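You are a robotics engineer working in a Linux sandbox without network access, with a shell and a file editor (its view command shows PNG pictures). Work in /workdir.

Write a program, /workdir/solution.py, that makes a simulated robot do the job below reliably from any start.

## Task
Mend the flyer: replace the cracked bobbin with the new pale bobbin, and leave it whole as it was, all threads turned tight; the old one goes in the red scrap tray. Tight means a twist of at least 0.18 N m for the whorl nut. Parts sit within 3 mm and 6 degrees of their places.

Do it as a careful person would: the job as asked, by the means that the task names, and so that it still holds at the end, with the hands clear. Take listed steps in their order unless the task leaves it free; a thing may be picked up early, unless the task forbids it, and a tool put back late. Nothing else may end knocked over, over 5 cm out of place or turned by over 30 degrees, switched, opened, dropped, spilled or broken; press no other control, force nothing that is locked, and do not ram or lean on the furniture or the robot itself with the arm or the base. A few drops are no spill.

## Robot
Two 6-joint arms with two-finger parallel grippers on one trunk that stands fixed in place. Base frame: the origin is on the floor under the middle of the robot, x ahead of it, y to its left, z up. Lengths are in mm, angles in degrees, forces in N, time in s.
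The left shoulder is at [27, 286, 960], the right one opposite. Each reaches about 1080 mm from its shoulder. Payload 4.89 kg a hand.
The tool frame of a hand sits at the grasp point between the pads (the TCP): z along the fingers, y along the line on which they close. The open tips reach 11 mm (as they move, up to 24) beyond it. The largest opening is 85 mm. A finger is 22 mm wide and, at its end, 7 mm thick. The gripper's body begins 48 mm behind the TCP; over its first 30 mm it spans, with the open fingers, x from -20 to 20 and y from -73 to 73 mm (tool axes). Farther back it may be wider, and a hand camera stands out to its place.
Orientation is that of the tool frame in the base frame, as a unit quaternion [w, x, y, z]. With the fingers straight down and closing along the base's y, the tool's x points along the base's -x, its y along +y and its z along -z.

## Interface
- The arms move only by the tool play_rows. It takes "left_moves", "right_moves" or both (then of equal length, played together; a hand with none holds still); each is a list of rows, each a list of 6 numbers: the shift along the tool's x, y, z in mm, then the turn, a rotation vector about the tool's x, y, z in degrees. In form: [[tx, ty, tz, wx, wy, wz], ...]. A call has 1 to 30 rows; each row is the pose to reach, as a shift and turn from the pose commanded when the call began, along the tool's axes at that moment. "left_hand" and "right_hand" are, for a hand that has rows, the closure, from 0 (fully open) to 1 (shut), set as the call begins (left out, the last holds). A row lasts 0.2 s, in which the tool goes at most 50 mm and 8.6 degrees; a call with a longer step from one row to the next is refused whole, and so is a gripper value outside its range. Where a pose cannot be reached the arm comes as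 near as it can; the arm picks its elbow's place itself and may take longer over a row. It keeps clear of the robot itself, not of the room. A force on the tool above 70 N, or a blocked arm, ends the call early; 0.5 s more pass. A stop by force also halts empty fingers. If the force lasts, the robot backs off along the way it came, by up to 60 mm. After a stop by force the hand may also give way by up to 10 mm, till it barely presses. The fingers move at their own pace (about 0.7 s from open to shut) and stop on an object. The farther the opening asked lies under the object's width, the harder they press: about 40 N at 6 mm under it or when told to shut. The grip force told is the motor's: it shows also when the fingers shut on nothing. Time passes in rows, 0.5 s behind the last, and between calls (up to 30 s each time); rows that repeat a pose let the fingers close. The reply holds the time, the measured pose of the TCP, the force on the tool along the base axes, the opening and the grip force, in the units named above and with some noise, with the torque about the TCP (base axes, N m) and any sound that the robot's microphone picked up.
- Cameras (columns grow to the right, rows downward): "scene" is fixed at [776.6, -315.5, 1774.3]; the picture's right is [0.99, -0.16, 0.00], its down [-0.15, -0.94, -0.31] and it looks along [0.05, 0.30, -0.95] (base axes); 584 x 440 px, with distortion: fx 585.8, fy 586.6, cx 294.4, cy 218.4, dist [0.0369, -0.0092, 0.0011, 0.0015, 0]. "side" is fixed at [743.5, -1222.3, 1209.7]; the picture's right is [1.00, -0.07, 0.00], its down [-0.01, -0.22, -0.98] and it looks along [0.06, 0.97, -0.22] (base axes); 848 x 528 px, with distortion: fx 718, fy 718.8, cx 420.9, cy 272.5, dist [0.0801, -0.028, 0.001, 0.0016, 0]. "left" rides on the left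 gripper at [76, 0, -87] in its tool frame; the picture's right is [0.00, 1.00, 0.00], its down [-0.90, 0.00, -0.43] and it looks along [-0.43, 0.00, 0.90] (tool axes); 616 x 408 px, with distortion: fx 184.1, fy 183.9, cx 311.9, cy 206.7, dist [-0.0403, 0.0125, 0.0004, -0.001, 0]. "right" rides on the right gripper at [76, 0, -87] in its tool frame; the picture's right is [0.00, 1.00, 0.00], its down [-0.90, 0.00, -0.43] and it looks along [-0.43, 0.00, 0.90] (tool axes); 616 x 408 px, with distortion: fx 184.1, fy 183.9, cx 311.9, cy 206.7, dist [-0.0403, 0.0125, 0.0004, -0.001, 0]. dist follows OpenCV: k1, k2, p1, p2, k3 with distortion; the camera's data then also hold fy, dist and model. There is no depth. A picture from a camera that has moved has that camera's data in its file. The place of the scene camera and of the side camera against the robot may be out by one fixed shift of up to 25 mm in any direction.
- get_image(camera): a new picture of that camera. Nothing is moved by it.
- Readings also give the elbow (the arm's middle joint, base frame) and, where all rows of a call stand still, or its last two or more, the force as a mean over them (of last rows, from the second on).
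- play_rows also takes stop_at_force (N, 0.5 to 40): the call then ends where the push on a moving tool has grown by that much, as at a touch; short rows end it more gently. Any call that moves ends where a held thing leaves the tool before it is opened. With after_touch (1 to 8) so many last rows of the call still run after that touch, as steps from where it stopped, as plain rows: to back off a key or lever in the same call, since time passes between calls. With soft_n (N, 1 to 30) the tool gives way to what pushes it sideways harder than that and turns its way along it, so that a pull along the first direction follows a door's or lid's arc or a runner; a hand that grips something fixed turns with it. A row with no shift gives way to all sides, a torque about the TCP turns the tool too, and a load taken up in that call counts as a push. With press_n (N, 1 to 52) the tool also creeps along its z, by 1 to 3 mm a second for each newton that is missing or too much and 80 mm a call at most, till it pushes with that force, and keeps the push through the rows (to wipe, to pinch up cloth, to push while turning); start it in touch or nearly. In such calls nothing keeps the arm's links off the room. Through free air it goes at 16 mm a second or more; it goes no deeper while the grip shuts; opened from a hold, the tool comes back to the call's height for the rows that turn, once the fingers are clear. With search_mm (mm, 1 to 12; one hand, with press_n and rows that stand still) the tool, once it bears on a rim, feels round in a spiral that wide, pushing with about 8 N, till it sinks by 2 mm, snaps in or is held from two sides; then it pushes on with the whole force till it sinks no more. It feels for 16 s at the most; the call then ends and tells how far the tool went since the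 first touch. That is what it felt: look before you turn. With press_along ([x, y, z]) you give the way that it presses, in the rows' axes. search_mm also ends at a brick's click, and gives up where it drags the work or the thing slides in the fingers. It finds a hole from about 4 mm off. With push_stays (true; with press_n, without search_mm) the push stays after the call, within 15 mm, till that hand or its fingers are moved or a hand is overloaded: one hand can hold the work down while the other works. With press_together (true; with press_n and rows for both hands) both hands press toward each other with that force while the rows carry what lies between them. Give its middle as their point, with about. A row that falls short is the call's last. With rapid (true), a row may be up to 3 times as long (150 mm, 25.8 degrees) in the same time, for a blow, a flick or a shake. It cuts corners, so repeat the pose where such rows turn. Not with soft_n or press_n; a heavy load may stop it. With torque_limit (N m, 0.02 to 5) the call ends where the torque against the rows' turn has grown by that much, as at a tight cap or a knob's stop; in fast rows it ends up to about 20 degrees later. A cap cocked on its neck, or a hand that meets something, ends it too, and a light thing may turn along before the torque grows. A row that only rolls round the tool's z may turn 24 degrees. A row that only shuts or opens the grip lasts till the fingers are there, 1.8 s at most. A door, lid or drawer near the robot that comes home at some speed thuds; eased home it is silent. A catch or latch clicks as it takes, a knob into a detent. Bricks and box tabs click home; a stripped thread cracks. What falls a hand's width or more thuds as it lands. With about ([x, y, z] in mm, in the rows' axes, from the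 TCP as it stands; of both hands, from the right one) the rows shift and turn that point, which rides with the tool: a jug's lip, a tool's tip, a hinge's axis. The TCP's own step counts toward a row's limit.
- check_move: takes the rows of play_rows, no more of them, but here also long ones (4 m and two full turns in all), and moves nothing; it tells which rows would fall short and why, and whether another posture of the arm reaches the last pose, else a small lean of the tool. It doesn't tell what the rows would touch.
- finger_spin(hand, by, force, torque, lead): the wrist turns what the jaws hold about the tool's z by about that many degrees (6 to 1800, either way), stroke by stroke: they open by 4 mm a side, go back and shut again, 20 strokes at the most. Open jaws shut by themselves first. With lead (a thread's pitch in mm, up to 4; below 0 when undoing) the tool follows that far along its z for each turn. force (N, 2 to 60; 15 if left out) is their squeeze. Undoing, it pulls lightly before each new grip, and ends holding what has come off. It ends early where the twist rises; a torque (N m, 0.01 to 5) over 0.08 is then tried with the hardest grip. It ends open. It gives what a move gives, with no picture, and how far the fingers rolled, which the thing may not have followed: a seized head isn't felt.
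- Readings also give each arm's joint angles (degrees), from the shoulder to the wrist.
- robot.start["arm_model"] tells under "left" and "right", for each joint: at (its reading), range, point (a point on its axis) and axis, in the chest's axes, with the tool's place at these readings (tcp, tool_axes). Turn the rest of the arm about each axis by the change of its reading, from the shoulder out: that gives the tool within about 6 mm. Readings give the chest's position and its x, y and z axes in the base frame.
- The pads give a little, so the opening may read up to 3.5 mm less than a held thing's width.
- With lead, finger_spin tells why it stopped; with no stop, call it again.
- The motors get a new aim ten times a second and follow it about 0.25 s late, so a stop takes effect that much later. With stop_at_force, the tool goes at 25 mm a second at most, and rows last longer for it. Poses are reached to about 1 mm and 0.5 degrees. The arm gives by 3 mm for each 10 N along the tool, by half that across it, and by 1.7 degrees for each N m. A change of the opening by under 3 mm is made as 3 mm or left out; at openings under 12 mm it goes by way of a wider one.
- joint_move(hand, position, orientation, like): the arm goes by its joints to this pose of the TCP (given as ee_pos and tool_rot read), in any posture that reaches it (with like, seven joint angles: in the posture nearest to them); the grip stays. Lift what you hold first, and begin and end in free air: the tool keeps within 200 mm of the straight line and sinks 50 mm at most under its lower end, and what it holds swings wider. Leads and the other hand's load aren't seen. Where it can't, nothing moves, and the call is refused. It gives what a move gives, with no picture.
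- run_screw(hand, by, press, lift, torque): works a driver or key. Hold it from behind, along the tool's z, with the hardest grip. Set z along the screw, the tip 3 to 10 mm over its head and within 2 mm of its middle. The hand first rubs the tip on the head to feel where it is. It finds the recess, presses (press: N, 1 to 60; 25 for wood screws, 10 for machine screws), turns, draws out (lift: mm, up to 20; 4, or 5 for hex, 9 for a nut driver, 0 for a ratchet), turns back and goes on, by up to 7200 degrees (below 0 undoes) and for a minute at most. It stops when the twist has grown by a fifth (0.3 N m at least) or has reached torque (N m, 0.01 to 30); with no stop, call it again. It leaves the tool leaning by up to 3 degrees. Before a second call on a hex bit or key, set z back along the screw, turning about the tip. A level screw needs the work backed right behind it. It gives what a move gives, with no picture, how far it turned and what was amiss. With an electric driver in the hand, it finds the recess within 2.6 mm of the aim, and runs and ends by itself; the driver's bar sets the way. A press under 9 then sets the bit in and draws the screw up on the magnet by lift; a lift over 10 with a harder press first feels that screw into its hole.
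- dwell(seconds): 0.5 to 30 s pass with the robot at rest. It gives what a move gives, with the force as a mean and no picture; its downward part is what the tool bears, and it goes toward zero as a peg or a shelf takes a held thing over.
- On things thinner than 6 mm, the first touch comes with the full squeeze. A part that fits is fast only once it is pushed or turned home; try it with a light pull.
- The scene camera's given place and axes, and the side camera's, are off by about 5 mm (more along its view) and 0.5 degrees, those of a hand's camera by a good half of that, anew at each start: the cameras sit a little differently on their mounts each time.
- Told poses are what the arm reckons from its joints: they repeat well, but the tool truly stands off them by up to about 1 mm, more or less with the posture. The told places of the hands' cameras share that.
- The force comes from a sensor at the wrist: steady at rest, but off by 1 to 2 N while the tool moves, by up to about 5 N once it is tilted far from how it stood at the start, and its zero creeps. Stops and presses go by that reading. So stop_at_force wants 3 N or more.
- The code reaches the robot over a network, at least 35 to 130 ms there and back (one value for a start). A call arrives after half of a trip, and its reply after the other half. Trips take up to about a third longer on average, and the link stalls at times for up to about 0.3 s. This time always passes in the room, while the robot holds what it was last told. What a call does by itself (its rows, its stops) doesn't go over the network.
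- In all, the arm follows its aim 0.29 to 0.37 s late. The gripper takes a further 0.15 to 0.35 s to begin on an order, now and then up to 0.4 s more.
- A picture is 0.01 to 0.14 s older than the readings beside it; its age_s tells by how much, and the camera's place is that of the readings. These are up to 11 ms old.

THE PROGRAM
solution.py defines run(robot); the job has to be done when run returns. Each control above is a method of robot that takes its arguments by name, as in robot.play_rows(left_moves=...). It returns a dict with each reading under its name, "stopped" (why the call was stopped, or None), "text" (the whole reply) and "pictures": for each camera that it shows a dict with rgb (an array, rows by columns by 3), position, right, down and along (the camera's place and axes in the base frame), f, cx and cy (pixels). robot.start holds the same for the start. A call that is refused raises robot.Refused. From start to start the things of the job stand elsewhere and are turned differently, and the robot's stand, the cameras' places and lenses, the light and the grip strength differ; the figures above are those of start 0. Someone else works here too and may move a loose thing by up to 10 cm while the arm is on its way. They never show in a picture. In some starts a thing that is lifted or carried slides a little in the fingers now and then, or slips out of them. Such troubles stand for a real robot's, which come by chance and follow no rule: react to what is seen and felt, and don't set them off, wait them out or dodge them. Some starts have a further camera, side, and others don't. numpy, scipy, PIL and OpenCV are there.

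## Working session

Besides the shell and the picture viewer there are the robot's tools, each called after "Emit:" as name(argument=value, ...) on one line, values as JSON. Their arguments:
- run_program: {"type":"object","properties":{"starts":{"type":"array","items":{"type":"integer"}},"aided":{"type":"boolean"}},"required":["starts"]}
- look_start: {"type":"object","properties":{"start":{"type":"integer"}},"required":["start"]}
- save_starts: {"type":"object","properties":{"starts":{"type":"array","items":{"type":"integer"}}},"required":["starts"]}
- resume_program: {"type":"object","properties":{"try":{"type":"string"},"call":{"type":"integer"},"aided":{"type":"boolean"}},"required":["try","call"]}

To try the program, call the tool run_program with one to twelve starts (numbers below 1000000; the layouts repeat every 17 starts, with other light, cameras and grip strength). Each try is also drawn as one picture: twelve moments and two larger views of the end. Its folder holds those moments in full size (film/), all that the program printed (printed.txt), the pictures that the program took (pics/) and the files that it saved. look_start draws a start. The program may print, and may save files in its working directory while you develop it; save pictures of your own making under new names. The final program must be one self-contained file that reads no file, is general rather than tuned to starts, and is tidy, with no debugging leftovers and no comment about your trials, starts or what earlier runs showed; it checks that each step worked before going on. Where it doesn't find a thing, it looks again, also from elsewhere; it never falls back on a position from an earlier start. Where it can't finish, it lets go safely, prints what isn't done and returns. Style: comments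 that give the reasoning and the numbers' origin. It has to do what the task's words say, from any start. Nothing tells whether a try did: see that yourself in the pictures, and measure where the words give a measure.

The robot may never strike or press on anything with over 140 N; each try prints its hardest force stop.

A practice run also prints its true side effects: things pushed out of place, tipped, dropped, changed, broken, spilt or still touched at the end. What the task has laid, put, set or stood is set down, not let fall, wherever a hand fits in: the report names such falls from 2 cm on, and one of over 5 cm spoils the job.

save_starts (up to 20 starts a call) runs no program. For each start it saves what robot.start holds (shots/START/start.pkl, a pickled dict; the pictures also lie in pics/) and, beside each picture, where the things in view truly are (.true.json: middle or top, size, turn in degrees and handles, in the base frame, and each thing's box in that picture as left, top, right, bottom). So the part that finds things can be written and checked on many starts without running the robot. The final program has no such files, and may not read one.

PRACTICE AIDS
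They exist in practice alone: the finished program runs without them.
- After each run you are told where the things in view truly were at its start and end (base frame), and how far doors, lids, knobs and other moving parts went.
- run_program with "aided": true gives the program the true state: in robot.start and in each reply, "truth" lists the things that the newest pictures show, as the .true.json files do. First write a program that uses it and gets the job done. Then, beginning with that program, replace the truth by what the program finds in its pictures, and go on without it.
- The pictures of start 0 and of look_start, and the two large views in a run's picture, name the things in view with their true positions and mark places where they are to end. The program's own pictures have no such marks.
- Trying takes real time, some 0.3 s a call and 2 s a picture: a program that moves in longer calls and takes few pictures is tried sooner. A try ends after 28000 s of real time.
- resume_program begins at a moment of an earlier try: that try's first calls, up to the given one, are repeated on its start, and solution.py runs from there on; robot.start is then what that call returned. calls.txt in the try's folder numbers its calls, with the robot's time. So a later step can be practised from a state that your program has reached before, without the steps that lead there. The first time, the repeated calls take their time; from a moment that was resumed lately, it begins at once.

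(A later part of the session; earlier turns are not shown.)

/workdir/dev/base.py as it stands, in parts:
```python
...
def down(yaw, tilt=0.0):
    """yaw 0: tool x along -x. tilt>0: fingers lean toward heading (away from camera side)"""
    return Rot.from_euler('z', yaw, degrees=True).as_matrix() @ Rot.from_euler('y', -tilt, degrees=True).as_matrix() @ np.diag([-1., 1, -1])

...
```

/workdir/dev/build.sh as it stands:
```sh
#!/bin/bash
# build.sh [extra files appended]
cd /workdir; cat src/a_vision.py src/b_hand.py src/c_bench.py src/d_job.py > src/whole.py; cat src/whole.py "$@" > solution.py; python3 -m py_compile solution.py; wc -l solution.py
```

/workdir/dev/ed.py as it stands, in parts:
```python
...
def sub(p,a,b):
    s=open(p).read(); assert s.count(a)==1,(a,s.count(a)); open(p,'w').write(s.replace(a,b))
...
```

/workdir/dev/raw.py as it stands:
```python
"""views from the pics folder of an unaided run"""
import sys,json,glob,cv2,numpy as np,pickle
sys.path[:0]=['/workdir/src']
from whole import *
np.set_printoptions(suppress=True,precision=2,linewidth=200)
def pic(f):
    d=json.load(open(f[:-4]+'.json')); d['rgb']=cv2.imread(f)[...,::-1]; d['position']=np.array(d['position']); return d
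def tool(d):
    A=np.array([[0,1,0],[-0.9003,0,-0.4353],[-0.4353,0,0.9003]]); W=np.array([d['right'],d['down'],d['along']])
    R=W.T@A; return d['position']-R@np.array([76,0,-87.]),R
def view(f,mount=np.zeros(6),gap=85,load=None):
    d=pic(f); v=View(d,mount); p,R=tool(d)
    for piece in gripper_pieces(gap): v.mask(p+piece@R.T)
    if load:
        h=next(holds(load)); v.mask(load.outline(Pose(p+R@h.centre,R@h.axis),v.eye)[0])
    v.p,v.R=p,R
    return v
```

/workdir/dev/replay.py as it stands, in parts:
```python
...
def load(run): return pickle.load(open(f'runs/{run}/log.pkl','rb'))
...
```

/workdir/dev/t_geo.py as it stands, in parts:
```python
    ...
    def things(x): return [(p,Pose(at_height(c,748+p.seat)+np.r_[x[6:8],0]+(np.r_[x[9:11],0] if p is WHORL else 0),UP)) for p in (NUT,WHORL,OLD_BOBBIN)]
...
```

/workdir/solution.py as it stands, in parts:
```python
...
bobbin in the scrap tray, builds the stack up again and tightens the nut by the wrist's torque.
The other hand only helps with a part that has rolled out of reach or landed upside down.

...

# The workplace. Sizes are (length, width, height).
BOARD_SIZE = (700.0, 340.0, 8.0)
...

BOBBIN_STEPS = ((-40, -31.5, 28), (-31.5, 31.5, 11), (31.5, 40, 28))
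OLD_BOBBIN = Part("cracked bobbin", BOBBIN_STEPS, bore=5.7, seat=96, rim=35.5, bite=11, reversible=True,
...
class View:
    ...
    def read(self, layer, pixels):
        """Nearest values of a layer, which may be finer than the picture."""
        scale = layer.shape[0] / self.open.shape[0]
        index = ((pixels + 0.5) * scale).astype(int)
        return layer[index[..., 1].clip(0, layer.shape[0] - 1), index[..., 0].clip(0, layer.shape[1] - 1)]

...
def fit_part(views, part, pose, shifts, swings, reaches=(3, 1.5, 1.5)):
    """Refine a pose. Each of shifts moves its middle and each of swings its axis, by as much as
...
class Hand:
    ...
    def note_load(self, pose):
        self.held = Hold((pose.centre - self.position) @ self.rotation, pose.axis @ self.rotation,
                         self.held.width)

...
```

```bash
cd /workdir && sed -n 331,620p src/d_job.py; cat dev/harness.py | head -80
```

```text
                    upside_down = not part.reversible and held.axis[2] > 0.45
                    self.put_aside(self.hand_over(hand) if upside_down else hand)
                return
        self.drag_clear(part)
        self.locate(part)

    def drag_clear(self, part):
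        """Press the shut fingers on a part that leaves them no room, and draw it into the open."""
        bench = self.bench
        if part not in bench.loose:
            raise Stuck("no hand can get at the spindle")
        pose, way = bench.loose[part], bench.way_out(part)
        column = pose.centre + np.outer(np.arange(50), UP)
        top = column[part.distance(pose, column) <= 0][-1]
        for lean, hand in product(np.radians([0, 15, 30, 45]), self.hands):
            pointings = [np.sin(lean) * bearing(angle) - np.cos(lean) * UP for angle in range(0, 360, 30)]
            rotations = [hand.rolled(top, *turn) for turn in product(range(-150, 151, 30), pointings)]
            choices = [(top - rotation @ lowest_tip(rotation), rotation) for rotation in rotations]
            ease = [bench.ease(hand, part, pose, None, *choice) for choice in choices]
            if max(ease) > 0:
                position, rotation = choices[np.argmax(ease)]
                self.travel(hand, position - STANDOFF * rotation[:, 2], rotation, 0)
                if hand.feel(position + 6 * rotation[:, 2], rotation):
                    shares = np.linspace(-0.5, 1, 18).clip(0)       # at rest till the push has built up
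                    hand.play(np.outer(shares, [*way @ rotation, 0, 0, 0]),
                              press_n=6, press_along=list(-rotation[2]))
                hand.back_off()
                return
        raise Stuck(f"the {part.name} lies where no hand can take it")

    def fetch(self, part, goal, hands, exact=False):
        """Take a part so that it can be put at the goal; gives the hand that holds it.

        Only a part taken standing, by a hand that leans little, sits in the fingers exactly.
        """
        for _ in range(ATTEMPTS):
            standing = self.bench.poses[part].lean < 1
            plan = (standing or not exact) and self.bench.plan(part, [goal], hands, 30 if exact else 60)
            if not plan:
                self.rearrange(part)
            elif self.pick(plan[0], part, plan[1]):
                return plan[0]
        raise Stuck(f"the {part.name} cannot be taken the right way up")

    def follow_slide(self, hand):
        """Look whether the load has slid in the fingers, and if so, note where it sits now.

        Gives the line of sight, scaled to rise by 1 mm: a slide along it hardly shows.
        """
        view, part, pose = hand.look(past_load=False), hand.load, hand.load_pose
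        forward, _, pointing = hand.rotation.T
        shifts = square_grid(12, 0.75).reshape(-1, 3)[:, :2] @ [forward, pointing]      # along the pads
        guesses = []
        for swing in range(-12, 13, 2) if part.half > part.radius else [0]:     # only a long part shows it
            axis = unit(pose.axis + np.radians(swing) * forward)
            centre = pose.centre + part.rim * (pose.axis - axis)
            match = match_part(view, part, Pose(centre, axis), shifts)
            match -= 0.005 * (np.linalg.norm(shifts, axis=1) + abs(swing))      # a short slide is likelier
            guesses.append((match.max(), Pose(centre + shifts[match.argmax()], axis)))
        match, seen = max(guesses, key=lambda entry: entry[0])
        if match > match_part(view, part, pose)[0] + 0.07:
            hand.note_load(fit_part([view], part, seen, [2 * forward, 2 * pointing], [0.02 * forward], (2, 1.5)))
        return (view.eye - pose.centre) / (view.eye - pose.centre)[2]

    def slide_on(self, hand, height):
        """Lower the load along the spindle till it bears at that height, and let go.

        The bores leave under 1 mm of play. Where the part catches on the spindle's tip or
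        shoulder, it is lifted a little and tried in rings around that place.
        """
        bench, part = self.bench, hand.load
        self.lift_off(hand)
        position, rotation = self.approach(hand, part, bench.seat(part), hand.held)
        self.travel(hand, at_height(position, bench.travel_height(part)), rotation)
        self.watch_flyer(hand)
        on_tip = bench.on_spindle(SPINDLE_TIP + part.half)
        hand.move(*tool_pose(Pose(on_tip + 12 * UP, UP), hand.held, rotation[:, 1]))
        sight = self.follow_slide(hand)
        self.watch_flyer(hand)
        seated, rotation = tool_pose(Pose(bench.on_spindle(height), UP), hand.held, rotation[:, 1])
        rings = [radius * bearing(angle) for radius, step in ((0, 360), (0.9, 60), (1.8, 40), (2.7, 30))
                 for angle in range(0, 360, step)]
        tried, deepest, level, idle = 0, np.inf, hand.position[2], hand.bending
        for _ in range(len(rings) + 10):
            aim = seated + rings[tried % len(rings)]
            hand.settle(at_height(aim, level), rotation)
            touched = (level > aim[2] + 8 and hand.feel(aim + 5 * UP, rotation, step=4, force=5)
                       or hand.feel(aim - 12 * UP, rotation, force=5))
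            if not touched:
                raise Setback(f"the {part.name} has missed the spindle")
            depth, slid = hand.position[2], on_tip[2] - hand.load_pose.centre[2]
            if depth < seated[2] + max(4, part.half / 3):       # so low, it is past all that can catch it
                bench.stack[part] = height
                hand.release()
                hand.back_off()
                return
            if np.isinf(deepest) and 2.2 < abs(slid) < 6:   # the tip's height tells what the camera couldn't
                seated, deepest, tried = seated - slid * sight, depth, 0
            elif depth < deepest - 2:
                seated, deepest, tried = aim, depth, 1
            else:
                tried += 1
            level = depth + 2
            hand.move(at_height(hand.position, level))
            # What still pushes, by 1 N or more, is the spindle's flank. The hand gives 2 mm for 1 N m.
            push = at_height(hand.bending - idle, 0)
            if np.linalg.norm(push) > 0.15:
                seated, tried = seated + 2 * push, 0
        raise Setback(f"the {part.name} does not go onto the spindle")

    # The nut

    def grip_nut(self, roll):
        """Shut the fingers, which are above or around the nut, with the wrist at that roll.

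        Gives the upward force and the torque about the spindle that the wrist reads without load.
        """
        hand, pose, held = self.main, self.bench.poses[NUT], next(holds(NUT))
        position = pose.centre + held.centre[2] * UP
        hand.twist(roll - hand.roll(hand.position, hand.rotation))
        if hand.feel(position, hand.rolled(position, roll), step=4, force=5):
            raise Setback("the fingers met something on their way to the whorl nut")
        idle = hand.reading("contact_force")[2], hand.reading("moment")[2]
        hand.grip(NUT, pose, held)
        return idle

    def thread_holds(self, idle_force):
        """Pull on the nut by 1 mm at a time, as the flyer weighs only 10 N; False if it comes along."""
        hand = self.main
        for rise in range(1, 5):
            hand.push(-1)
            if hand.reading("contact_force")[2] < idle_force - 2.5:
                hand.push(rise)
                return True
        return False

    def unscrew(self):
        """Turn the nut off, stroke by stroke, and end holding it."""
        hand, stack = self.main, self.bench.stack
        for _ in range(12):
            if stack[NUT] < NUT.seat + THREAD_LENGTH - 2:
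                idle_force, _ = self.grip_nut(STROKE / 2)
                hand.push(HOLD_DOWN)
                hand.twist(-STROKE, lead=PITCH)
                hand.push(-HOLD_DOWN)
            else:
                # On the thread's very end it can lock and take the flyer along, till it is turned
                # in a little. So begin with that, and go slowly: a stop comes 0.3 s late.
                idle_force, _ = self.grip_nut(STROKE / 2 - 30)
                hand.twist(30, 9)
                hand.twist(-STROKE, 9, PITCH, torque_limit=0.15)
            if not self.thread_holds(idle_force):
                return
            hand.release()
            stack[NUT] = min(stack[NUT] + PITCH * STROKE / 360, NUT.seat + THREAD_LENGTH)
        raise Stuck("the whorl nut does not come off")

    def screw_on(self):
        """Run the nut, which rests on the thread, down to the whorl and make it tight."""
        hand, stack, taken = self.main, self.bench.stack, False
        for _ in range(12):
            idle_force, _ = self.grip_nut(-STROKE / 2)
            # A light push lets the thread take. The last turns are slow, as a stop comes 0.3 s late.
            feed = {"lead": PITCH} if taken else {"press_n": 3}
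            bears = hand.twist(STROKE, 12 if stack[NUT] > NUT.seat + 1.5 else 6, torque_limit=0.12, **feed)
            taken = taken or self.thread_holds(idle_force)
            hand.release()
            if taken:
                stack[NUT] = max(stack[NUT] - PITCH * STROKE / 360, NUT.seat)
            if bears and self.tighten():
                return
        raise Setback("the whorl nut does not get tight")

    def tighten(self):
        """Turn on a little at a time; True if the nut has borne the full torque.

        The fingers slip round till they lie on two of the nut's ten flats, so 60 degrees are allowed.
        """
        hand = self.main
        _, idle_torque = self.grip_nut(0)
        torque = 0.0
        hand.push(HOLD_DOWN)
        for _ in range(40):
            hand.twist(1.5)
            torque = max(torque, hand.reading("moment")[2] - idle_torque)
            if torque >= TIGHTER:
                break
        hand.push(-HOLD_DOWN)
        hand.release()
        print(f"The whorl nut is turned on with {torque:.2f} N m.")
        return torque >= TIGHT

    # The steps

    def take_off(self, part):
        bench, pose = self.bench, self.bench.poses[part]
        if pose.lean < 1 and min(bench.room(pose.centre, part), bench.board.inset(pose.centre)) > 50:
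            return      # it has slipped, but landed upright where it can wait
        goal = bench.resting(part, bench.free_spot(part, [self.main]), UP, LANDING)
        self.set_down(self.fetch(part, goal, [self.main]), goal)

    def scrap(self, part):
        bench = self.bench
        self.find_again(bench.tray, RED, "scrap tray")
        goal = bench.resting(part, bench.tray.top, UP, LANDING)
        hand = self.fetch(part, goal, self.hands)
        self.set_down(hand, goal)
        bench.track(bench.tray, RED, [hand.look()])
        if not bench.in_tray(part):
            raise Setback(f"the {part.name} is not in the tray")

    def check_scrap(self, part):
        """Take a last look into the tray, as someone else works here too."""
        self.locate(part)
        if not self.bench.in_tray(part):
            self.scrap(part)

    def put_on(self, part):
        bench = self.bench
        hand = self.fetch(part, bench.seat(part), [self.main], exact=True)
        self.slide_on(hand, part.seat + (THREAD_LENGTH if part is NUT else 0))
        if part is NUT:
            self.screw_on()
        # A part that hangs on the spindle's shoulder feels as if it bore, and a nut on a
        # crossed thread gets tight as well. Both stand too high.
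        views = self.look_around(hand, bench.on_spindle(SPINDLE_TIP + 30))
        bench.track(bench.flyer, WOOD, views)
        seat = bench.seat(part)
        seen = fit_part(views, part, best_along(views, part, seat, UP, range(-4, 20)), np.eye(3), [], (2, 1.5))
        if abs(seen.centre[2] - seat.centre[2]) > 3:        # what the task allows
            raise Setback(f"the {part.name} is not down in its place")

    def free_hands(self):
        """Set down what a hand still holds, and draw empty fingers back."""
        for hand in sorted(self.out, key=lambda hand: bool(hand.load)):
            if hand.load:
                self.put_aside(hand)
            elif len(self.out) > 1 or hand.position[2] < self.bench.travel_height() - 3:
                hand.back_off()

    def persist(self, step, part):
        """Do a step; after a setback, find the part and the flyer anew and try again."""
        for attempt in range(ATTEMPTS):
            try:
                if attempt:
                    self.free_hands()
                    self.locate(part)
                    self.find_again(self.bench.flyer, WOOD, "flyer")
                step(part)
                return
            except Setback as setback:
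                print(f"Setback: {setback}.")
                place = self.out[-1].position
                if isinstance(setback, Snag) and apart(place, self.bench.flyer.top) > 45:
                    self.bench.snags.append(place)      # at the spindle there is no other way to try
        raise Stuck(f"{ATTEMPTS} tries with the {part.name} have failed")

    def give_up(self):
        """Let go safely: what can't be put aside is lowered till it bears. Then park the hands."""
        if self.bench:
            with suppress(Stuck, Setback):
                self.free_hands()
        for hand in list(self.out):
            if hand.load:
                with suppress(Setback):
                    hand.feel(at_height(hand.position, self.bench.level), step=4)
                hand.release()
                hand.back_off()
        self.park()


def run(robot):
    job = Job(robot)
    steps = ([(job.take_off, part, "take off the") for part in (NUT, WHORL, SPACER)]
             + [(job.scrap, OLD_BOBBIN, "scrap the")]
             + [(job.put_on, part, "put on the") for part in (NEW_BOBBIN, SPACER, WHORL)]
             + [(job.put_on, NUT, "put on and tighten the"), (job.check_scrap, OLD_BOBBIN, "check on the")])
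    try:
        job.survey()
        while steps:
            job.persist(*steps[0][:2])
            steps.pop(0)
        job.park()
        print("The flyer is mended, and the cracked bobbin is in the scrap tray.")
    except (Stuck, Setback, robot.Refused) as trouble:
        left = ", ".join(f"{words} {part.name}" for _, part, words in steps) or "park the hands"
        print(f"Stopped: {trouble}. Not done: {left}.")
        with suppress(Stuck, Setback, robot.Refused):
            job.give_up()


# ======================================================================= development harness
import sys as _sys, pickle as _pickle, time as _time, traceback as _tb, functools as _ft
_plain_run = run
class _Proxy:
    def __init__(s, robot):
        s.r = robot; s.start = robot.start; s.Refused = robot.Refused; s.log = []; s.T = {}; s.last = robot.start; s.n = 0; s.job = None; s.hook = None
        s.note(robot.start)
    def note(s, r):
        t = r.get('truth')
        if t: s.T.update({x['name']: x for x in (t['things'] if isinstance(t, dict) else t)})
    def who(s):
        f = _sys._getframe(2); n = []
        while f:
            if f.f_code.co_name not in ('w', 'play', 'run', 'persist', 'look'): n.append(f.f_code.co_name)
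            f = f.f_back
        return '<'.join(n[:3])
    def play_rows(s, **kw):
        side = 'left' if 'left_moves' in kw else 'right'
        if s.hook: kw = s.hook(s, side, kw) or kw
        r = s.last = s.r.play_rows(**kw); s.n += 1; s.note(r)
        extra = [l for l in r['text'].split('\n') if not l.startswith(('left_', 'right_', 'chest', 'clock', 'right joints', 'left joints', 'stopped in row'))]
        print(f"   . {s.n} t{r['clock']} {side[0]} {s.who()} n{len(kw[side+'_moves'])} p{r[side+'_ee_pos']} F{r[side+'_contact_force']} M{r[side+'_moment'][2]} gap{r[side+'_finger_gap']}/{r[side+'_grip_force']} j{r[side+'_joint angles'][6]}", (r['stopped'] or '')[:60], *extra)
        if r['stopped'] and 'asked' not in r['stopped']: print('STOP', r['stopped'])
        for l in extra:
            if 'short' in l or 'heard' in l: print('NOTE', s.n, s.who(), l[:300])
        return r
    def get_image(s, camera):
        r = s.r.get_image(camera=camera); s.n += 1; s.note(r)
        h = {x.side: x for x in s.job.hands}.get(camera)
        s.log.append(dict(n=s.n, tag=s.who(), cam=camera, pic=r['pictures'][camera], truth=dict(s.T), p=h and h.position, R=h and h.rotation, gap=h and h.gap, mount=h.mount if h else np.zeros(6),
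                          bench=s.job.bench and [(b.top.copy(), b.yaw, b.size) for b in (s.job.bench.board, s.job.bench.flyer, s.job.bench.tray)]))
        return r
def _show(v):
    if isinstance(v, Part): return v.name
    if isinstance(v, Hold): return f'Hold({v.centre.round(1)},{v.axis.round(2)},{v.width},{v.clearance})'
    if isinstance(v, Pose): return f'Pose({v.centre.round(1)},{v.axis.round(2)})'
    if isinstance(v, Box): return f'Box({v.top.round(1)},{v.yaw:.1f})'
    if isinstance(v, Hand): return v.side
    if isinstance(v, (list, tuple)): return '[' + ','.join(filter(None, map(_show, v))) + ']'
    if isinstance(v, (View, Job, Bench)) or callable(v): return ''
    if isinstance(v, (np.ndarray, float)): return str(np.round(v, 2))
    return str(v)
def _trace(P, owner, name):
    f = getattr(owner, name)
    def w(*a, **k):
        n0 = P.n
        r = f(*a, **k)
        part = next((x for x in a if isinstance(x, Part)), None) or next((x.load for x in a if isinstance(x, Hand) and x.load), None)
        t = part and P.T.get(part.name)
        more = f"truth {t['centre']} {t['tilt']}" if t else ''
        if name == 'track': a = a[:2]
        if name == 'plan': a = (a[1], len(a[2]), *a[3:])
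        if name == 'calibrate': more = f"mount {a[1].mount.round(2)} {_show(a[0].bench.flyer)} {_show(a[0].bench.board)} truth {P.T.get('whorl nut', {}).get('centre')}"
        if name in ('follow_slide', 'pick') and a[1].load: more += f' held {_show(a[1].held)} at {a[1].load_pose.centre.round(1)}'
        print(f"[{n0}-{P.n} t{P.last['clock']}] {name}{_show(a)} -> {_show(r)} {more}")
        return r
    setattr(owner, name, w)
def _prepare(robot):
    _sys.stdout = open('out.txt', 'w', buffering=1); np.set_printoptions(suppress=True, linewidth=200)
    P = _Proxy(robot)
    init = Job.__init__
    def w(s, r): init(s, r); P.job = s
    Job.__init__ = w
    for n in 'calibrate watch_part pick set_down slide_on follow_slide locate drag_clear hand_over rearrange unscrew screw_on'.split(): _trace(P, Job, n)
    for n in 'track plan free_spot news find'.split(): _trace(P, Bench, n)
    return P
def run(robot):
    P = _prepare(robot); t0 = _time.process_time()
    P.hook = globals().get('_hook')
    try: globals().get('_scenario', _plain_run)(P)
    except Exception: _tb.print_exc(file=_sys.stdout); print('CRASH')
    finally:
        print('cpu', round(_time.process_time() - t0), 'calls', P.n, 'pics', len(P.log), 'clock', P.last['clock'])
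        _pickle.dump(P.log, open('log.pkl', 'wb'))
```

```bash
cd /workdir && dev/build.sh dev/harness.py && cat dev/t_cal3.py && cat dev/odd.py
```

```text
1736 solution.py
import sys,os,glob,pickle,numpy as np,time
sys.path[:0]=['/workdir/dev','/workdir/src','/tmp']
import raw, whole, whole_old
from scipy.spatial.transform import Rotation
def mk(W,pics,err=np.zeros(6)):
    views=[]
    for d in pics:
        p,Rm=raw.tool(d); v=W.View(d)
        for piece in W.gripper_pieces(85): v.mask(p+piece@Rm.T)
        A=Rotation.from_rotvec(err[3:],degrees=True).as_matrix()@v.axes
        v2=W.View({**d,'position':d['position']+err[:3]@v.axes,'right':A[0],'down':A[1],'along':A[2]}); v2.open=v.open; views.append(v2)
    return views
rng=np.random.default_rng(2); W=whole
if sys.argv[1]=='second':
    for f in sorted(glob.glob('/workdir/runs/*/log.pkl')):
        try: L=pickle.load(open(f,'rb')); C=[e for e in L if 'calibrate' in e['tag']]
        except Exception: continue
        E=[e for e in C if e['cam']!=C[0]['cam']][:5]
        if len(E)<5: continue
        e=E[0]; out=[]
        for i in range(4):
            err=rng.normal(size=6)*(4,4,5,.4,.4,.4)*(i>0)
            b=W.Bench(*[W.Box(t.copy(),y,s) for t,y,s in e['bench']])
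            for part in (W.NUT,W.WHORL,W.SPACER,W.OLD_BOBBIN,W.NEW_BOBBIN): b.forget(part); b.remember(part,W.Pose(np.array(e['truth'][part.name]['centre']),W.UP))
            if W.NUT in b.stack: b.stack[W.NUT]=W.NUT.seat
            top=b.flyer.top.copy(); views=mk(W,[x['pic'] for x in E],err); b.flyer=W.box_nearby(views[0],W.WOOD,b.flyer) or b.flyer
            ok=b.fit_mount(views); out.append(f"{ok} {W.apart(top,b.flyer.top):.1f} {(views[0].mount[:3]+err[:3]).round(1)}")
            if i==0: m=(round(b.fit_box(b.flyer,views)[0],2),round(W.agreement(views,W.NUT,b.seat(W.NUT)),2))
        print(f.split('/')[-2],'off',int(W.apart(E[1]['p'],top)),W.NUT in b.stack,*m,' | '.join(out),flush=True)
else:
    S={whole:[],whole_old:[]}
    for run,scene,c in pickle.load(open('/tmp/calsets.pkl','rb'))[1::2]:
        b0=whole.Bench.seen_in(whole.View(scene)); line=[]
        for W in (whole_old,whole):
            b=W.Bench(*[W.Box(x.top.copy(),x.yaw,x.size) for x in (b0.board,b0.flyer,b0.tray)]); views=mk(W,c,rng.normal(size=6)*(3,3,4,.3,.3,.3)*(W is whole))
            b.flyer=W.box_nearby(views[0],W.WOOD,b.flyer); ok=b.fit_mount(views) if W is whole else b.fit_mount(views,True)
            if W is whole_old:
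                for v in views: v.mount=ok
                ok=''
            d=[W.apart(b.fit_box(b.flyer,[v])[1].top,b.flyer.top) for v in views]; S[W]+=d; line.append(f'{ok} {b.flyer.top.round(1)} {np.round(d,1)}')
        print(run,*line,flush=True)
    print([np.mean(v) for v in S.values()])
"""anomalies in aided harness runs"""
import sys,glob,pickle,re,numpy as np
for d in sorted(sum((glob.glob(f'/workdir/runs/{a}*') for a in sys.argv[1:]),[])):
    T=open(d+'/out.txt').read().split('\n'); ev=[]; n=0
    for l in T:
        m=re.match(r'   \. (\d+) t\S+ . (\S+) n\d+ p(\[.*?\]) F(\[.*?\])',l)
        if m:
            n=int(m[1]); F=np.array(eval(m[4]))
            if (np.linalg.norm(F)>6 and not re.search('screw|tighten|thread_h',m[2])) or np.linalg.norm(F)>20: ev.append((n,f'force {F} {m[2]}'))
        elif re.match('Setback|Stopped|STOP|CRASH|NOTE|Trace',l): ev.append((n,l[:130]))
        m=re.match(r'\[(\d+)-(\d+) t\S+ (slide_on|drag_clear|hand_over|locate)(\S*)',l)
        if m and (int(m[2])-int(m[1])>22 or m[3] in('drag_clear','hand_over')): ev.append((n,l[:60]))
    try: L=pickle.load(open(d+'/log.pkl','rb'))
    except Exception: L=[]
    for a,b in zip(L,L[1:]):
        for k in ('spinning flyer','red scrap tray','flyer leaflet','blue work board'):
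            if k in a['truth'] and k in b['truth']:
                x,y=a['truth'][k],b['truth'][k]; key='centre' if 'centre' in x else 'top'
                s=np.subtract(y[key],x[key]); t=y['yaw']-x['yaw']
                if np.linalg.norm(s)>3 or abs(t)>3: ev.append((b['n'],f"{k} moved {s} {t} since {a['n']} {b['tag']}"))
    print(d.split('/')[-1],[l for l in T if l.startswith(('cpu','The wh'))], 'DONE' if any('is mended' in l for l in T) else 'FAILED')
    for n,e in sorted(ev,key=lambda e:e[0]): print('    ',n,e)
```

Emit:
run_program(starts=[248,257,260,263,268,256], aided=true)

```text
start 248: the program ran to its end; ended at 609 s after 341 calls; force stops 0; side effects: none; picture: runs/047_start248/film.png
truly, at the start (base frame, mm): spinning flyer middle [715.0, -127.0, 836.0], turned -47.0 degrees; pale bobbin middle [590.0, 114.0, 788.0], turned 174.0 degrees; grooved whorl middle [719.0, -123.0, 902.0], turned -47.0 degrees; whorl nut middle [719.0, -123.0, 918.0], turned -47.0 degrees; cracked bobbin middle [719.0, -123.0, 844.0], turned -47.0 degrees; red scrap tray top [896.0, -235.0, 752.0], turned -133.0 degrees
truly, at the end (base frame, mm): spinning flyer middle [715.0, -127.0, 836.0], turned -47.0 degrees; pale bobbin middle [721.0, -122.0, 844.0], turned 114.0 degrees; grooved whorl middle [720.0, -123.0, 902.0], turned -3.0 degrees; whorl nut middle [720.0, -123.0, 918.0], turned 0.0 degrees; cracked bobbin middle [894.0, -235.0, 792.0], turned -62.0 degrees; red scrap tray top [896.0, -235.0, 752.0], turned -133.0 degrees

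start 257: the program ran to its end; ended at 620 s after 362 calls; force stops 0; side effects: none; picture: runs/047_start257/film.png
truly, at the start (base frame, mm): spinning flyer middle [571.0, 34.0, 836.0], turned -92.0 degrees; pale bobbin middle [633.0, 187.0, 788.0], turned 16.0 degrees; nylon spacer middle [578.0, 34.0, 888.0], turned -92.0 degrees; grooved whorl middle [578.0, 34.0, 902.0], turned -92.0 degrees; whorl nut middle [578.0, 34.0, 918.0], turned -92.0 degrees; cracked bobbin middle [578.0, 34.0, 844.0], turned -92.0 degrees; red scrap tray top [871.0, -79.0, 752.0], turned -131.0 degrees
truly, at the end (base frame, mm): spinning flyer middle [571.0, 35.0, 836.0], turned -93.0 degrees; pale bobbin middle [578.0, 35.0, 844.0], turned -39.0 degrees; nylon spacer middle [578.0, 35.0, 888.0], turned -95.0 degrees; grooved whorl middle [578.0, 34.0, 902.0], turned -94.0 degrees; whorl nut middle [578.0, 34.0, 918.0], turned -31.0 degrees; cracked bobbin middle [870.0, -81.0, 792.0], turned -61.0 degrees; red scrap tray top [871.0, -79.0, 752.0], turned -131.0 degrees

start 260: the program ran to its end; ended at 620 s after 357 calls; force stops 0; side effects: none; picture: runs/047_start260/film.png
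truly, at the start (base frame, mm): spinning flyer middle [836.0, 161.0, 836.0], turned -47.0 degrees; pale bobbin middle [628.0, 354.0, 788.0], turned -19.0 degrees; nylon spacer middle [841.0, 165.0, 888.0], turned -47.0 degrees; grooved whorl middle [841.0, 165.0, 902.0], turned -47.0 degrees; whorl nut middle [841.0, 165.0, 918.0], turned -47.0 degrees; cracked bobbin middle [841.0, 165.0, 844.0], turned -47.0 degrees; red scrap tray top [968.0, -14.0, 752.0], turned -136.0 degrees; label feeder middle [651.0, 453.0, 655.0], turned -45.0 degrees
truly, at the end (base frame, mm): spinning flyer middle [836.0, 161.0, 836.0], turned -47.0 degrees; pale bobbin middle [841.0, 166.0, 844.0], turned -50.0 degrees; nylon spacer middle [841.0, 166.0, 888.0], turned -47.0 degrees; grooved whorl middle [840.0, 165.0, 902.0], turned -47.0 degrees; whorl nut middle [841.0, 165.0, 918.0], turned -18.0 degrees; cracked bobbin middle [967.0, -9.0, 792.0], turned -62.0 degrees; red scrap tray top [968.0, -14.0, 752.0], turned -136.0 degrees

start 263: the program ran to its end; ended at 654 s after 388 calls; force stops 0; side effects: none; picture: runs/047_start263/film.png
truly, at the start (base frame, mm): spinning flyer middle [571.0, -10.0, 836.0], turned 6.0 degrees; pale bobbin middle [579.0, 256.0, 788.0], turned 140.0 degrees; nylon spacer middle [570.0, -4.0, 888.0], turned 6.0 degrees; grooved whorl middle [570.0, -4.0, 902.0], turned 6.0 degrees; whorl nut middle [570.0, -4.0, 918.0], turned 6.0 degrees; cracked bobbin middle [570.0, -4.0, 844.0], turned 6.0 degrees; red scrap tray top [848.0, -155.0, 752.0], turned -135.0 degrees; blue work board middle [644.0, -18.0, 744.0], turned -45.0 degrees
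truly, at the end (base frame, mm): spinning flyer middle [572.0, -11.0, 836.0], turned 5.0 degrees; pale bobbin middle [571.0, -5.0, 844.0], turned 126.0 degrees; nylon spacer middle [572.0, -5.0, 888.0], turned 5.0 degrees; grooved whorl middle [571.0, -4.0, 902.0], turned 49.0 degrees; whorl nut middle [571.0, -4.0, 918.0], turned 36.0 degrees; cracked bobbin middle [851.0, -153.0, 792.0], turned -9.0 degrees; red scrap tray top [848.0, -155.0, 752.0], turned -135.0 degrees

start 268: the program ran to its end; ended at 639 s after 355 calls; force stops 0; side effects: none; picture: runs/047_start268/film.png
truly, at the start (base frame, mm): spinning flyer middle [754.0, 172.0, 836.0], turned -103.0 degrees; pale bobbin middle [692.0, 334.0, 788.0], turned -140.0 degrees; nylon spacer middle [760.0, 170.0, 888.0], turned -103.0 degrees; grooved whorl middle [760.0, 170.0, 902.0], turned -103.0 degrees; whorl nut middle [760.0, 170.0, 918.0], turned -103.0 degrees; cracked bobbin middle [760.0, 170.0, 844.0], turned -103.0 degrees; red scrap tray top [948.0, -37.0, 752.0], turned -137.0 degrees
truly, at the end (base frame, mm): spinning flyer middle [751.0, 173.0, 836.0], turned -105.0 degrees; pale bobbin middle [757.0, 172.0, 844.0], turned -85.0 degrees; nylon spacer middle [757.0, 172.0, 888.0], turned -104.0 degrees; grooved whorl middle [758.0, 171.0, 902.0], turned -111.0 degrees; whorl nut middle [757.0, 171.0, 918.0], turned -52.0 degrees; cracked bobbin middle [946.0, -36.0, 792.0], turned -58.0 degrees; red scrap tray top [948.0, -37.0, 752.0], turned -137.0 degrees

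start 256: the program ran to its end; ended at 761 s after 427 calls; force stops 0; side effects: none; picture: runs/047_start256/film.png
truly, at the start (base frame, mm): spinning flyer middle [724.0, -13.0, 836.0], turned -41.0 degrees; pale bobbin middle [599.0, 256.0, 788.0], turned -136.0 degrees; nylon spacer middle [728.0, -8.0, 888.0], turned -41.0 degrees; grooved whorl middle [728.0, -8.0, 902.0], turned -41.0 degrees; whorl nut middle [728.0, -8.0, 918.0], turned -41.0 degrees; cracked bobbin middle [728.0, -8.0, 844.0], turned -41.0 degrees; red scrap tray top [905.0, -112.0, 752.0], turned -134.0 degrees; blue work board middle [699.0, 20.0, 744.0], turned -44.0 degrees
truly, at the end (base frame, mm): spinning flyer middle [723.0, -13.0, 836.0], turned -42.0 degrees; pale bobbin middle [727.0, -8.0, 844.0], turned -174.0 degrees; nylon spacer middle [727.0, -8.0, 888.0], turned -28.0 degrees; grooved whorl middle [727.0, -8.0, 902.0], turned -46.0 degrees; whorl nut middle [727.0, -8.0, 918.0], turned 31.0 degrees; cracked bobbin middle [903.0, -111.0, 792.0], turned -71.0 degrees; red scrap tray top [905.0, -112.0, 752.0], turned -134.0 degrees
```

```bash
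cd /workdir && python3 dev/odd.py 047; grep -h "calibrate\[" runs/047_*/out.txt | cut -c1-260
```

```text
047_start248 ['The whorl nut is turned on with 0.37 N m.', 'cpu 41 calls 341 pics 56 clock 608.6'] DONE
047_start256 ['The whorl nut is turned on with 0.40 N m.', 'cpu 88 calls 427 pics 77 clock 760.5'] DONE
     222 [199-222 t370.9] slide_on[left,140] -> None 
     274 STOP stopped in row 5 (left hand): the held thing left the tool; the commanded pose is now the measured one
     274 NOTE 274 move<travel<slide_on heard: thud
     275 Setback: the whorl nut has slipped out of the fingers.
     305 [275-306 t515.1] locate[whorl nut] -> None truth [664.0, 54.
     424 [400-425 t742.7] locate[cracked bobbin] -> None truth [903.0
047_start257 ['The whorl nut is turned on with 0.38 N m.', 'cpu 47 calls 362 pics 61 clock 620.0'] DONE
     359 [335-360 t603.5] locate[cracked bobbin] -> None truth [870.0
047_start260 ['The whorl nut is turned on with 0.38 N m.', 'cpu 47 calls 357 pics 62 clock 620.2'] DONE
     354 [330-355 t603.9] locate[cracked bobbin] -> None truth [967.0
047_start263 ['The whorl nut is turned on with 0.38 N m.', 'cpu 48 calls 388 pics 62 clock 654.4'] DONE
     385 [361-386 t638.0] locate[cracked bobbin] -> None truth [851.0
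047_start268 ['The whorl nut is turned on with 0.38 N m.', 'cpu 47 calls 355 pics 61 clock 639.3'] DONE
     352 [328-353 t622.6] locate[cracked bobbin] -> None truth [946.0
[6-18 t31.9] calibrate[right] -> None mount [-3.14  1.48 12.81 -0.47 -0.09  0.12] Box([ 719.3 -122.3  776.1],133.0) Box([ 686.5 -106.2  748.3],136.7) truth [719.0, -123.0, 918.0]
[6-18 t32.1] calibrate[left] -> None mount [-1.17  1.51 -0.91 -0.33  0.31  0.07] Box([727.6  -8.3 776. ],138.7) Box([698.1  20.3 748. ],135.6) truth [728.0, -8.0, 918.0]
[400-414 t723.8] calibrate[right] -> None mount [ 2.03  2.05 -9.09 -0.27  0.21  0.04] Box([726.8  -7.5 775.8],138.2) Box([697.3  21.4 748. ],135.6) truth [727.0, -8.0, 918.0]
[6-18 t29.2] calibrate[left] -> None mount [ 1.87  1.88  0.46 -0.35  0.03 -0.07] Box([578.1  34.2 776.9],87.5) Box([662.   36.8 748.4],138.8) truth [578.0, 34.0, 918.0]
[335-349 t584.9] calibrate[right] -> None mount [-0.89 -2.93 -3.47 -0.35  0.06  0.06] Box([577.5  34.7 776.5],87.1) Box([657.2  41.8 748.4],138.9) truth [578.0, 34.0, 918.0]
[7-19 t30.1] calibrate[left] -> None mount [-0.35  2.12  0.89 -0.09 -0.03 -0.16] Box([840.7 165.4 775.4],133.4) Box([764.1 124.6 748.1],134.5) truth [841.0, 165.0, 918.0]
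[330-344 t585.2] calibrate[right] -> None mount [-2.91  1.17 -0.44 -0.1  -0.07 -0.18] Box([841.2 165.1 775.9],133.2) Box([765.4 123.6 748.1],134.0) truth [841.0, 165.0, 918.0]
[6-18 t31.0] calibrate[left] -> None mount [-0.93  1.42  2.88  0.15  0.1  -0.06] Box([570.6  -4.1 774.7],5.9) Box([645.3 -19.7 747.9],134.2) truth [570.0, -4.0, 918.0]
[361-375 t619.5] calibrate[right] -> None mount [-0.    3.55  5.98  0.12  0.14  0.01] Box([571.4  -4.4 774.7],5.0) Box([645.3 -19.7 747.9],134.2) truth [571.0, -4.0, 918.0]
[7-19 t31.3] calibrate[left] -> None mount [ 0.84  0.69 -0.12 -0.12 -0.05  0.03] Box([759.5 171.3 776.5],76.5) Box([745.8 104.9 747.7],133.2) truth [760.0, 170.0, 918.0]
[328-342 t603.2] calibrate[right] -> None mount [-2.65  0.03 -4.5  -0.07 -0.03  0.07] Box([757.4 171.  775.8],74.7) Box([746.7 103.7 747.7],132.9) truth [757.0, 171.0, 918.0]
```

View /workdir/runs/047_start248/film.png

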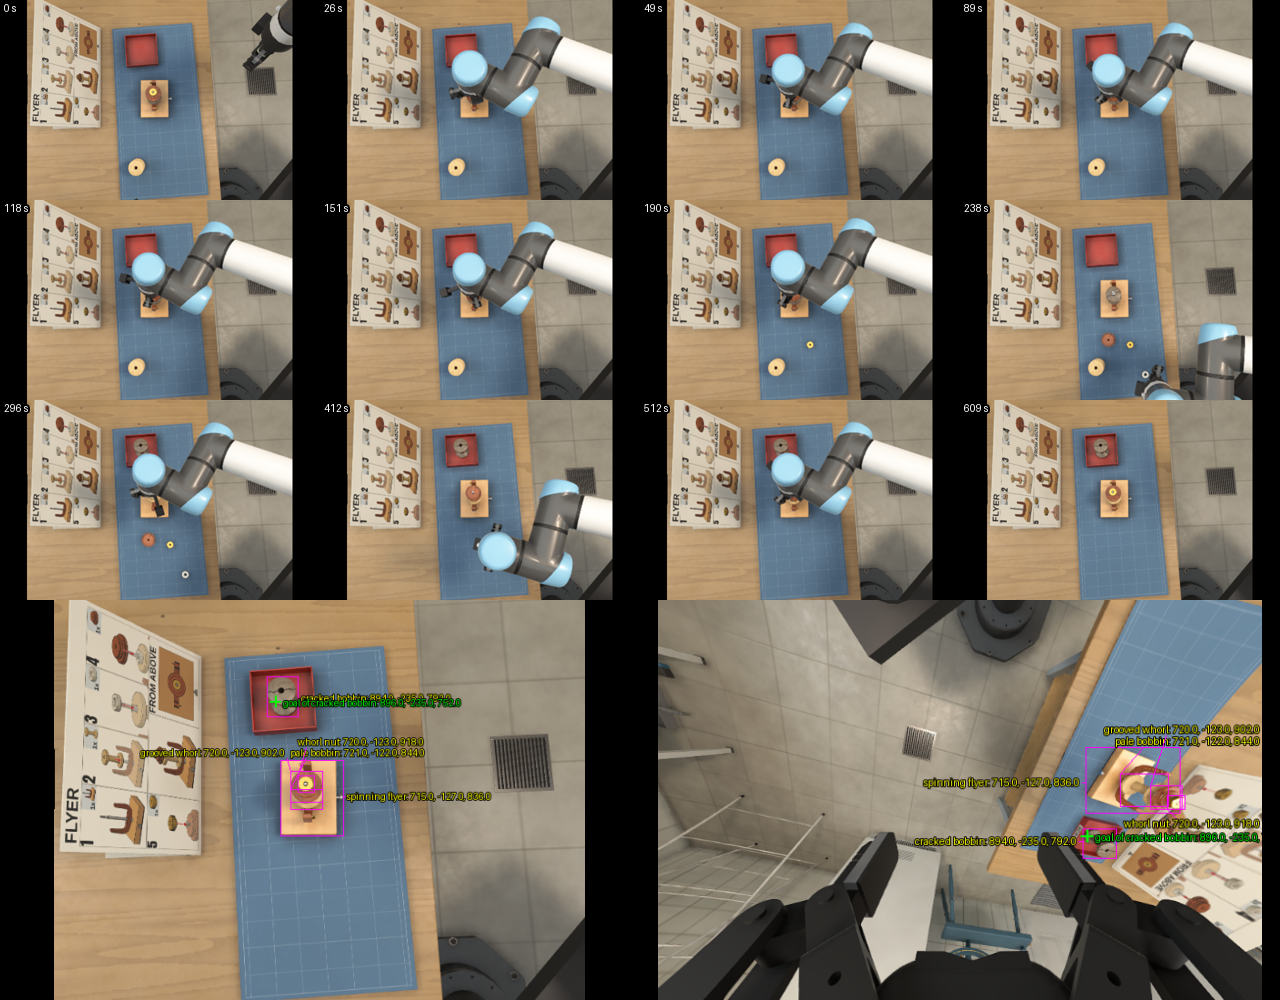

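```bash
cd /workdir && cat > /tmp/c22.py <<'E'
import sys,pickle,numpy as np,cv2
sys.path[:0]=['/workdir/dev','/workdir/src']
np.set_printoptions(suppress=True,linewidth=200)
import whole as W
L=pickle.load(open('runs/011_start22/log.pkl','rb')); C=[e for e in L if 'calibrate' in e['tag']]
E=[e for e in C if e['cam']!=C[0]['cam']]
print(len(C),len(E))
ims=[]
for e in E[:6]:
    t=e['truth']['spinning flyer']
    print(e['n'],e['tag'],e['p'].round(),e['gap'],t['centre'],t['yaw'],t.get('tilt'),e['bench'][1][0].round(),round(e['bench'][1][1]))
    ims.append(e['pic']['rgb'])
while len(ims)<6: ims.append(0*ims[0])
cv2.imwrite('/tmp/c22.png',np.vstack([np.hstack(ims[i:i+2]) for i in (0,2,4)])[...,::-1])
E
python3 /tmp/c22.py
```

```text
10 5
188 look_from<calibrate<search_near [ 719.   79. 1045.] 85.2 [834.0, 168.0, 836.0] -102.0 0 [816. 151. 776.] 167
191 look_around<calibrate<search_near [753. 102. 956.] 85.2 [834.0, 168.0, 836.0] -102.0 0 [816. 151. 776.] 167
193 look_around<calibrate<search_near [753. 103. 956.] 85.2 [834.0, 168.0, 836.0] -102.0 0 [816. 151. 776.] 167
195 look_around<calibrate<search_near [753. 103. 955.] 85.2 [834.0, 168.0, 836.0] -102.0 0 [816. 151. 776.] 167
197 look_around<calibrate<search_near [752. 103. 955.] 85.2 [834.0, 168.0, 836.0] -102.0 0 [816. 151. 776.] 167
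```

View /tmp/c22.png

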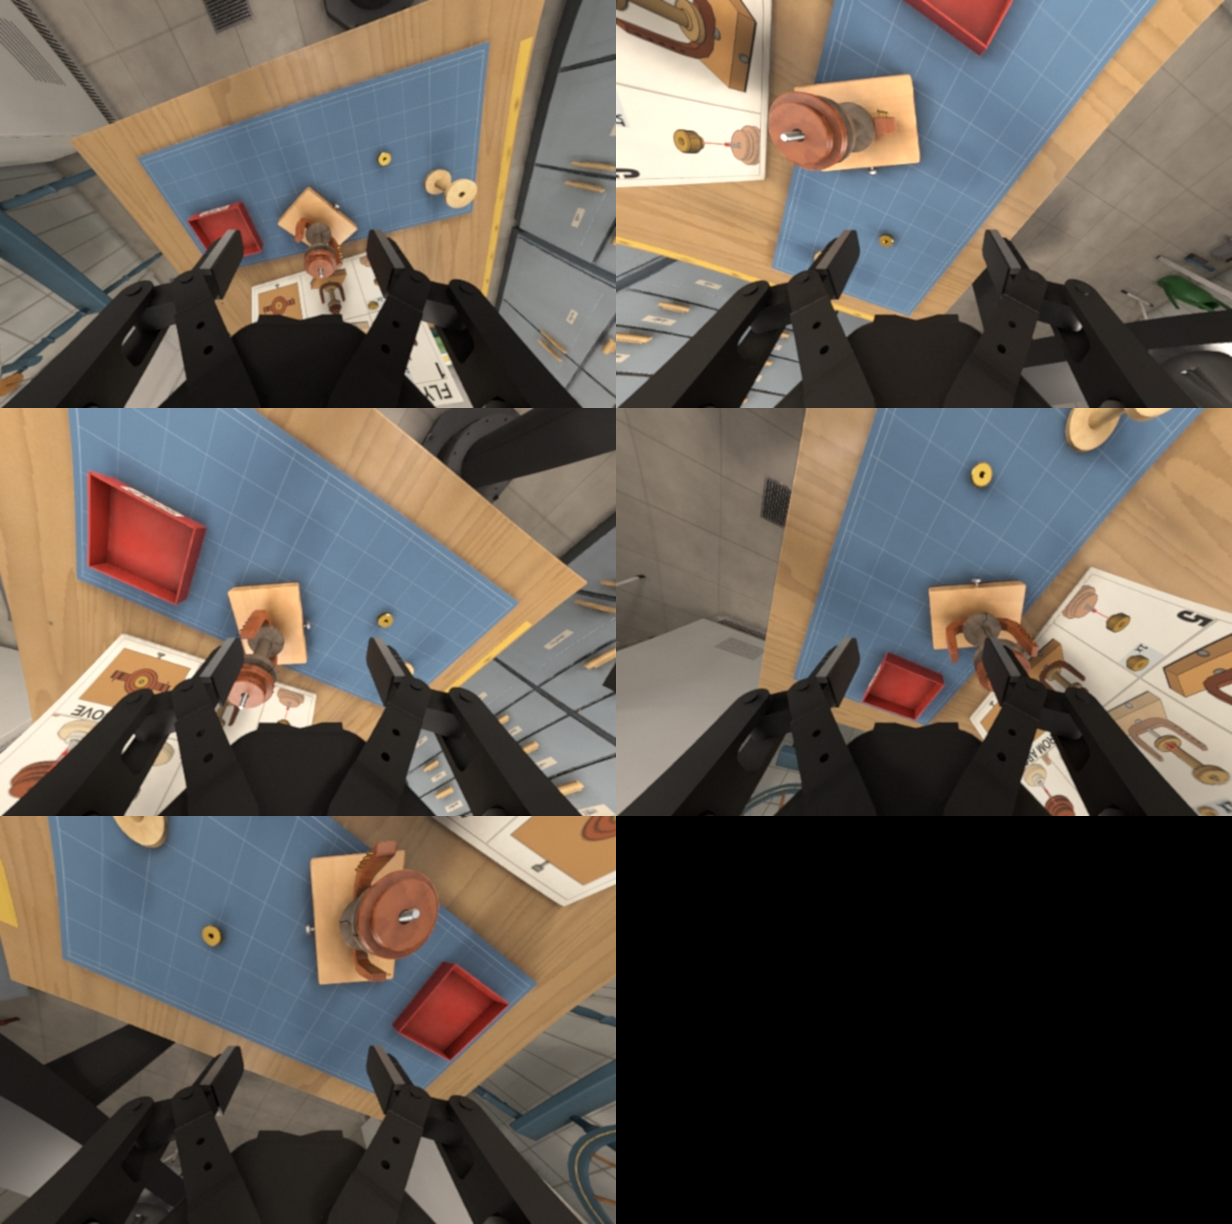

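```bash
cd /workdir && cat dev/ed.py && python3 - <<'E'
import sys; sys.path.insert(0,'dev')
from ed import *
sub(A,"The other hand only helps with a part that has rolled out of reach or landed upside down.",
      "The other hand only helps with a part that is out of its reach or has landed upside down.")
sub(A,"# The workplace. Sizes are (length, width, height).","# The workplace. Sizes are (length, width, height), as measured on the things.")
sub(A,"BOBBIN_STEPS = ((-40","# The parts, with their measured shapes and colours.\nBOBBIN_STEPS = ((-40")
sub(D,"    except (Stuck, Setback, robot.Refused) as trouble:\n","    except Exception as trouble:        # whatever it is, no hand may be left holding a part\n")
E
dev/build.sh && python3 - <<'E'
import ast,re,collections
s=open('/workdir/solution.py').read(); t=ast.parse(s)
print('longest',max(map(len,s.split('\n'))), [i+1 for i,l in enumerate(s.split('\n')) if len(l)>112 or l!=l.rstrip()])
words=collections.Counter(n.id for n in ast.walk(t) if isinstance(n,ast.Name) and isinstance(n.ctx,ast.Load))+collections.Counter(n.attr for n in ast.walk(t) if isinstance(n,ast.Attribute) and isinstance(n.ctx,ast.Load))
for n in ast.walk(t):
    if isinstance(n,(ast.FunctionDef,ast.ClassDef)) and not words[n.name] and not n.name.startswith('__'): print('unused def',n.name)
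    if isinstance(n,ast.alias) and not words[n.asname or n.name]: print('unused import',n.name)
    if isinstance(n,ast.Name) and isinstance(n.ctx,ast.Store) and not words[n.id] and n.id!='_': print('unused name',n.id,n.lineno)
    if isinstance(n,ast.Attribute) and isinstance(n.ctx,ast.Store) and not words[n.attr]: print('unused attr',n.attr)
    if isinstance(n,ast.FunctionDef):
        loads={x.id for x in ast.walk(n) if isinstance(x,ast.Name) and isinstance(x.ctx,ast.Load)}
        st={x.id for x in ast.walk(n) if isinstance(x,ast.Name) and isinstance(x.ctx,ast.Store)}|{a.arg for a in n.args.args}
        u=st-loads-{'_','self','cls'}
        if u: print('unused local',n.name,u)
import builtins
defined={n.id for n in ast.walk(t) if isinstance(n,ast.Name) and isinstance(n.ctx,ast.Store)}|{n.name for n in ast.walk(t) if isinstance(n,(ast.FunctionDef,ast.ClassDef,ast.ExceptHandler))}|{n.arg for n in ast.walk(t) if isinstance(n,ast.arg)}|{n.asname or n.name for n in ast.walk(t) if isinstance(n,ast.alias)}|set(dir(builtins))
print('undefined',{n.id for n in ast.walk(t) if isinstance(n,ast.Name)}-defined)
print([l for l in s.split('\n') if re.search(r'truth|trial|debug|TODO|pickle|open\(|\bruns?\b|\bstarts\b|aided',l)])
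E
grep -n "print(" solution.py
```

```text
A,B,C,D=['/workdir/src/'+n for n in('a_vision.py','b_hand.py','c_bench.py','d_job.py')]
def sub(p,a,b):
    s=open(p).read(); assert s.count(a)==1,(a,s.count(a)); open(p,'w').write(s.replace(a,b))
def between(p,a,z,b):
    s=open(p).read(); assert s.count(a)==1,(a,s.count(a)); i=s.index(a); j=s.index(z,i+1); open(p,'w').write(s[:i]+b+s[j:])
1661 solution.py
longest 113 [1434]
unused def run
undefined set()
['def run(robot):']
1562:        print(f"The whorl nut is turned on with {torque:.2f} N m.")
1624:                print(f"Setback: {setback}.")
1656:        print("The flyer is mended, and the cracked bobbin is in the scrap tray.")
1659:        print(f"Stopped: {trouble}. Not done: {left}.")
```

```bash
cd /workdir && sed -n 1434p solution.py && python3 - <<'E'
import sys; sys.path.insert(0,'dev')
from ed import *
sub(D,"""            hand.note_load(fit_part([view], part, seen, [2 * forward, 2 * pointing], [0.02 * forward], (2, 1.5)))
""","""            seen = fit_part([view], part, seen, [2 * forward, 2 * pointing], [0.02 * forward], (2, 1.5))
            hand.note_load(seen)
""")
E
dev/build.sh && cp solution.py dev/cand_048.py && md5sum solution.py
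```

```text
            hand.note_load(fit_part([view], part, seen, [2 * forward, 2 * pointing], [0.02 * forward], (2, 1.5)))
1662 solution.py
bd8c3a31bc7f607cd29c2ea35dba28e8  solution.py
```

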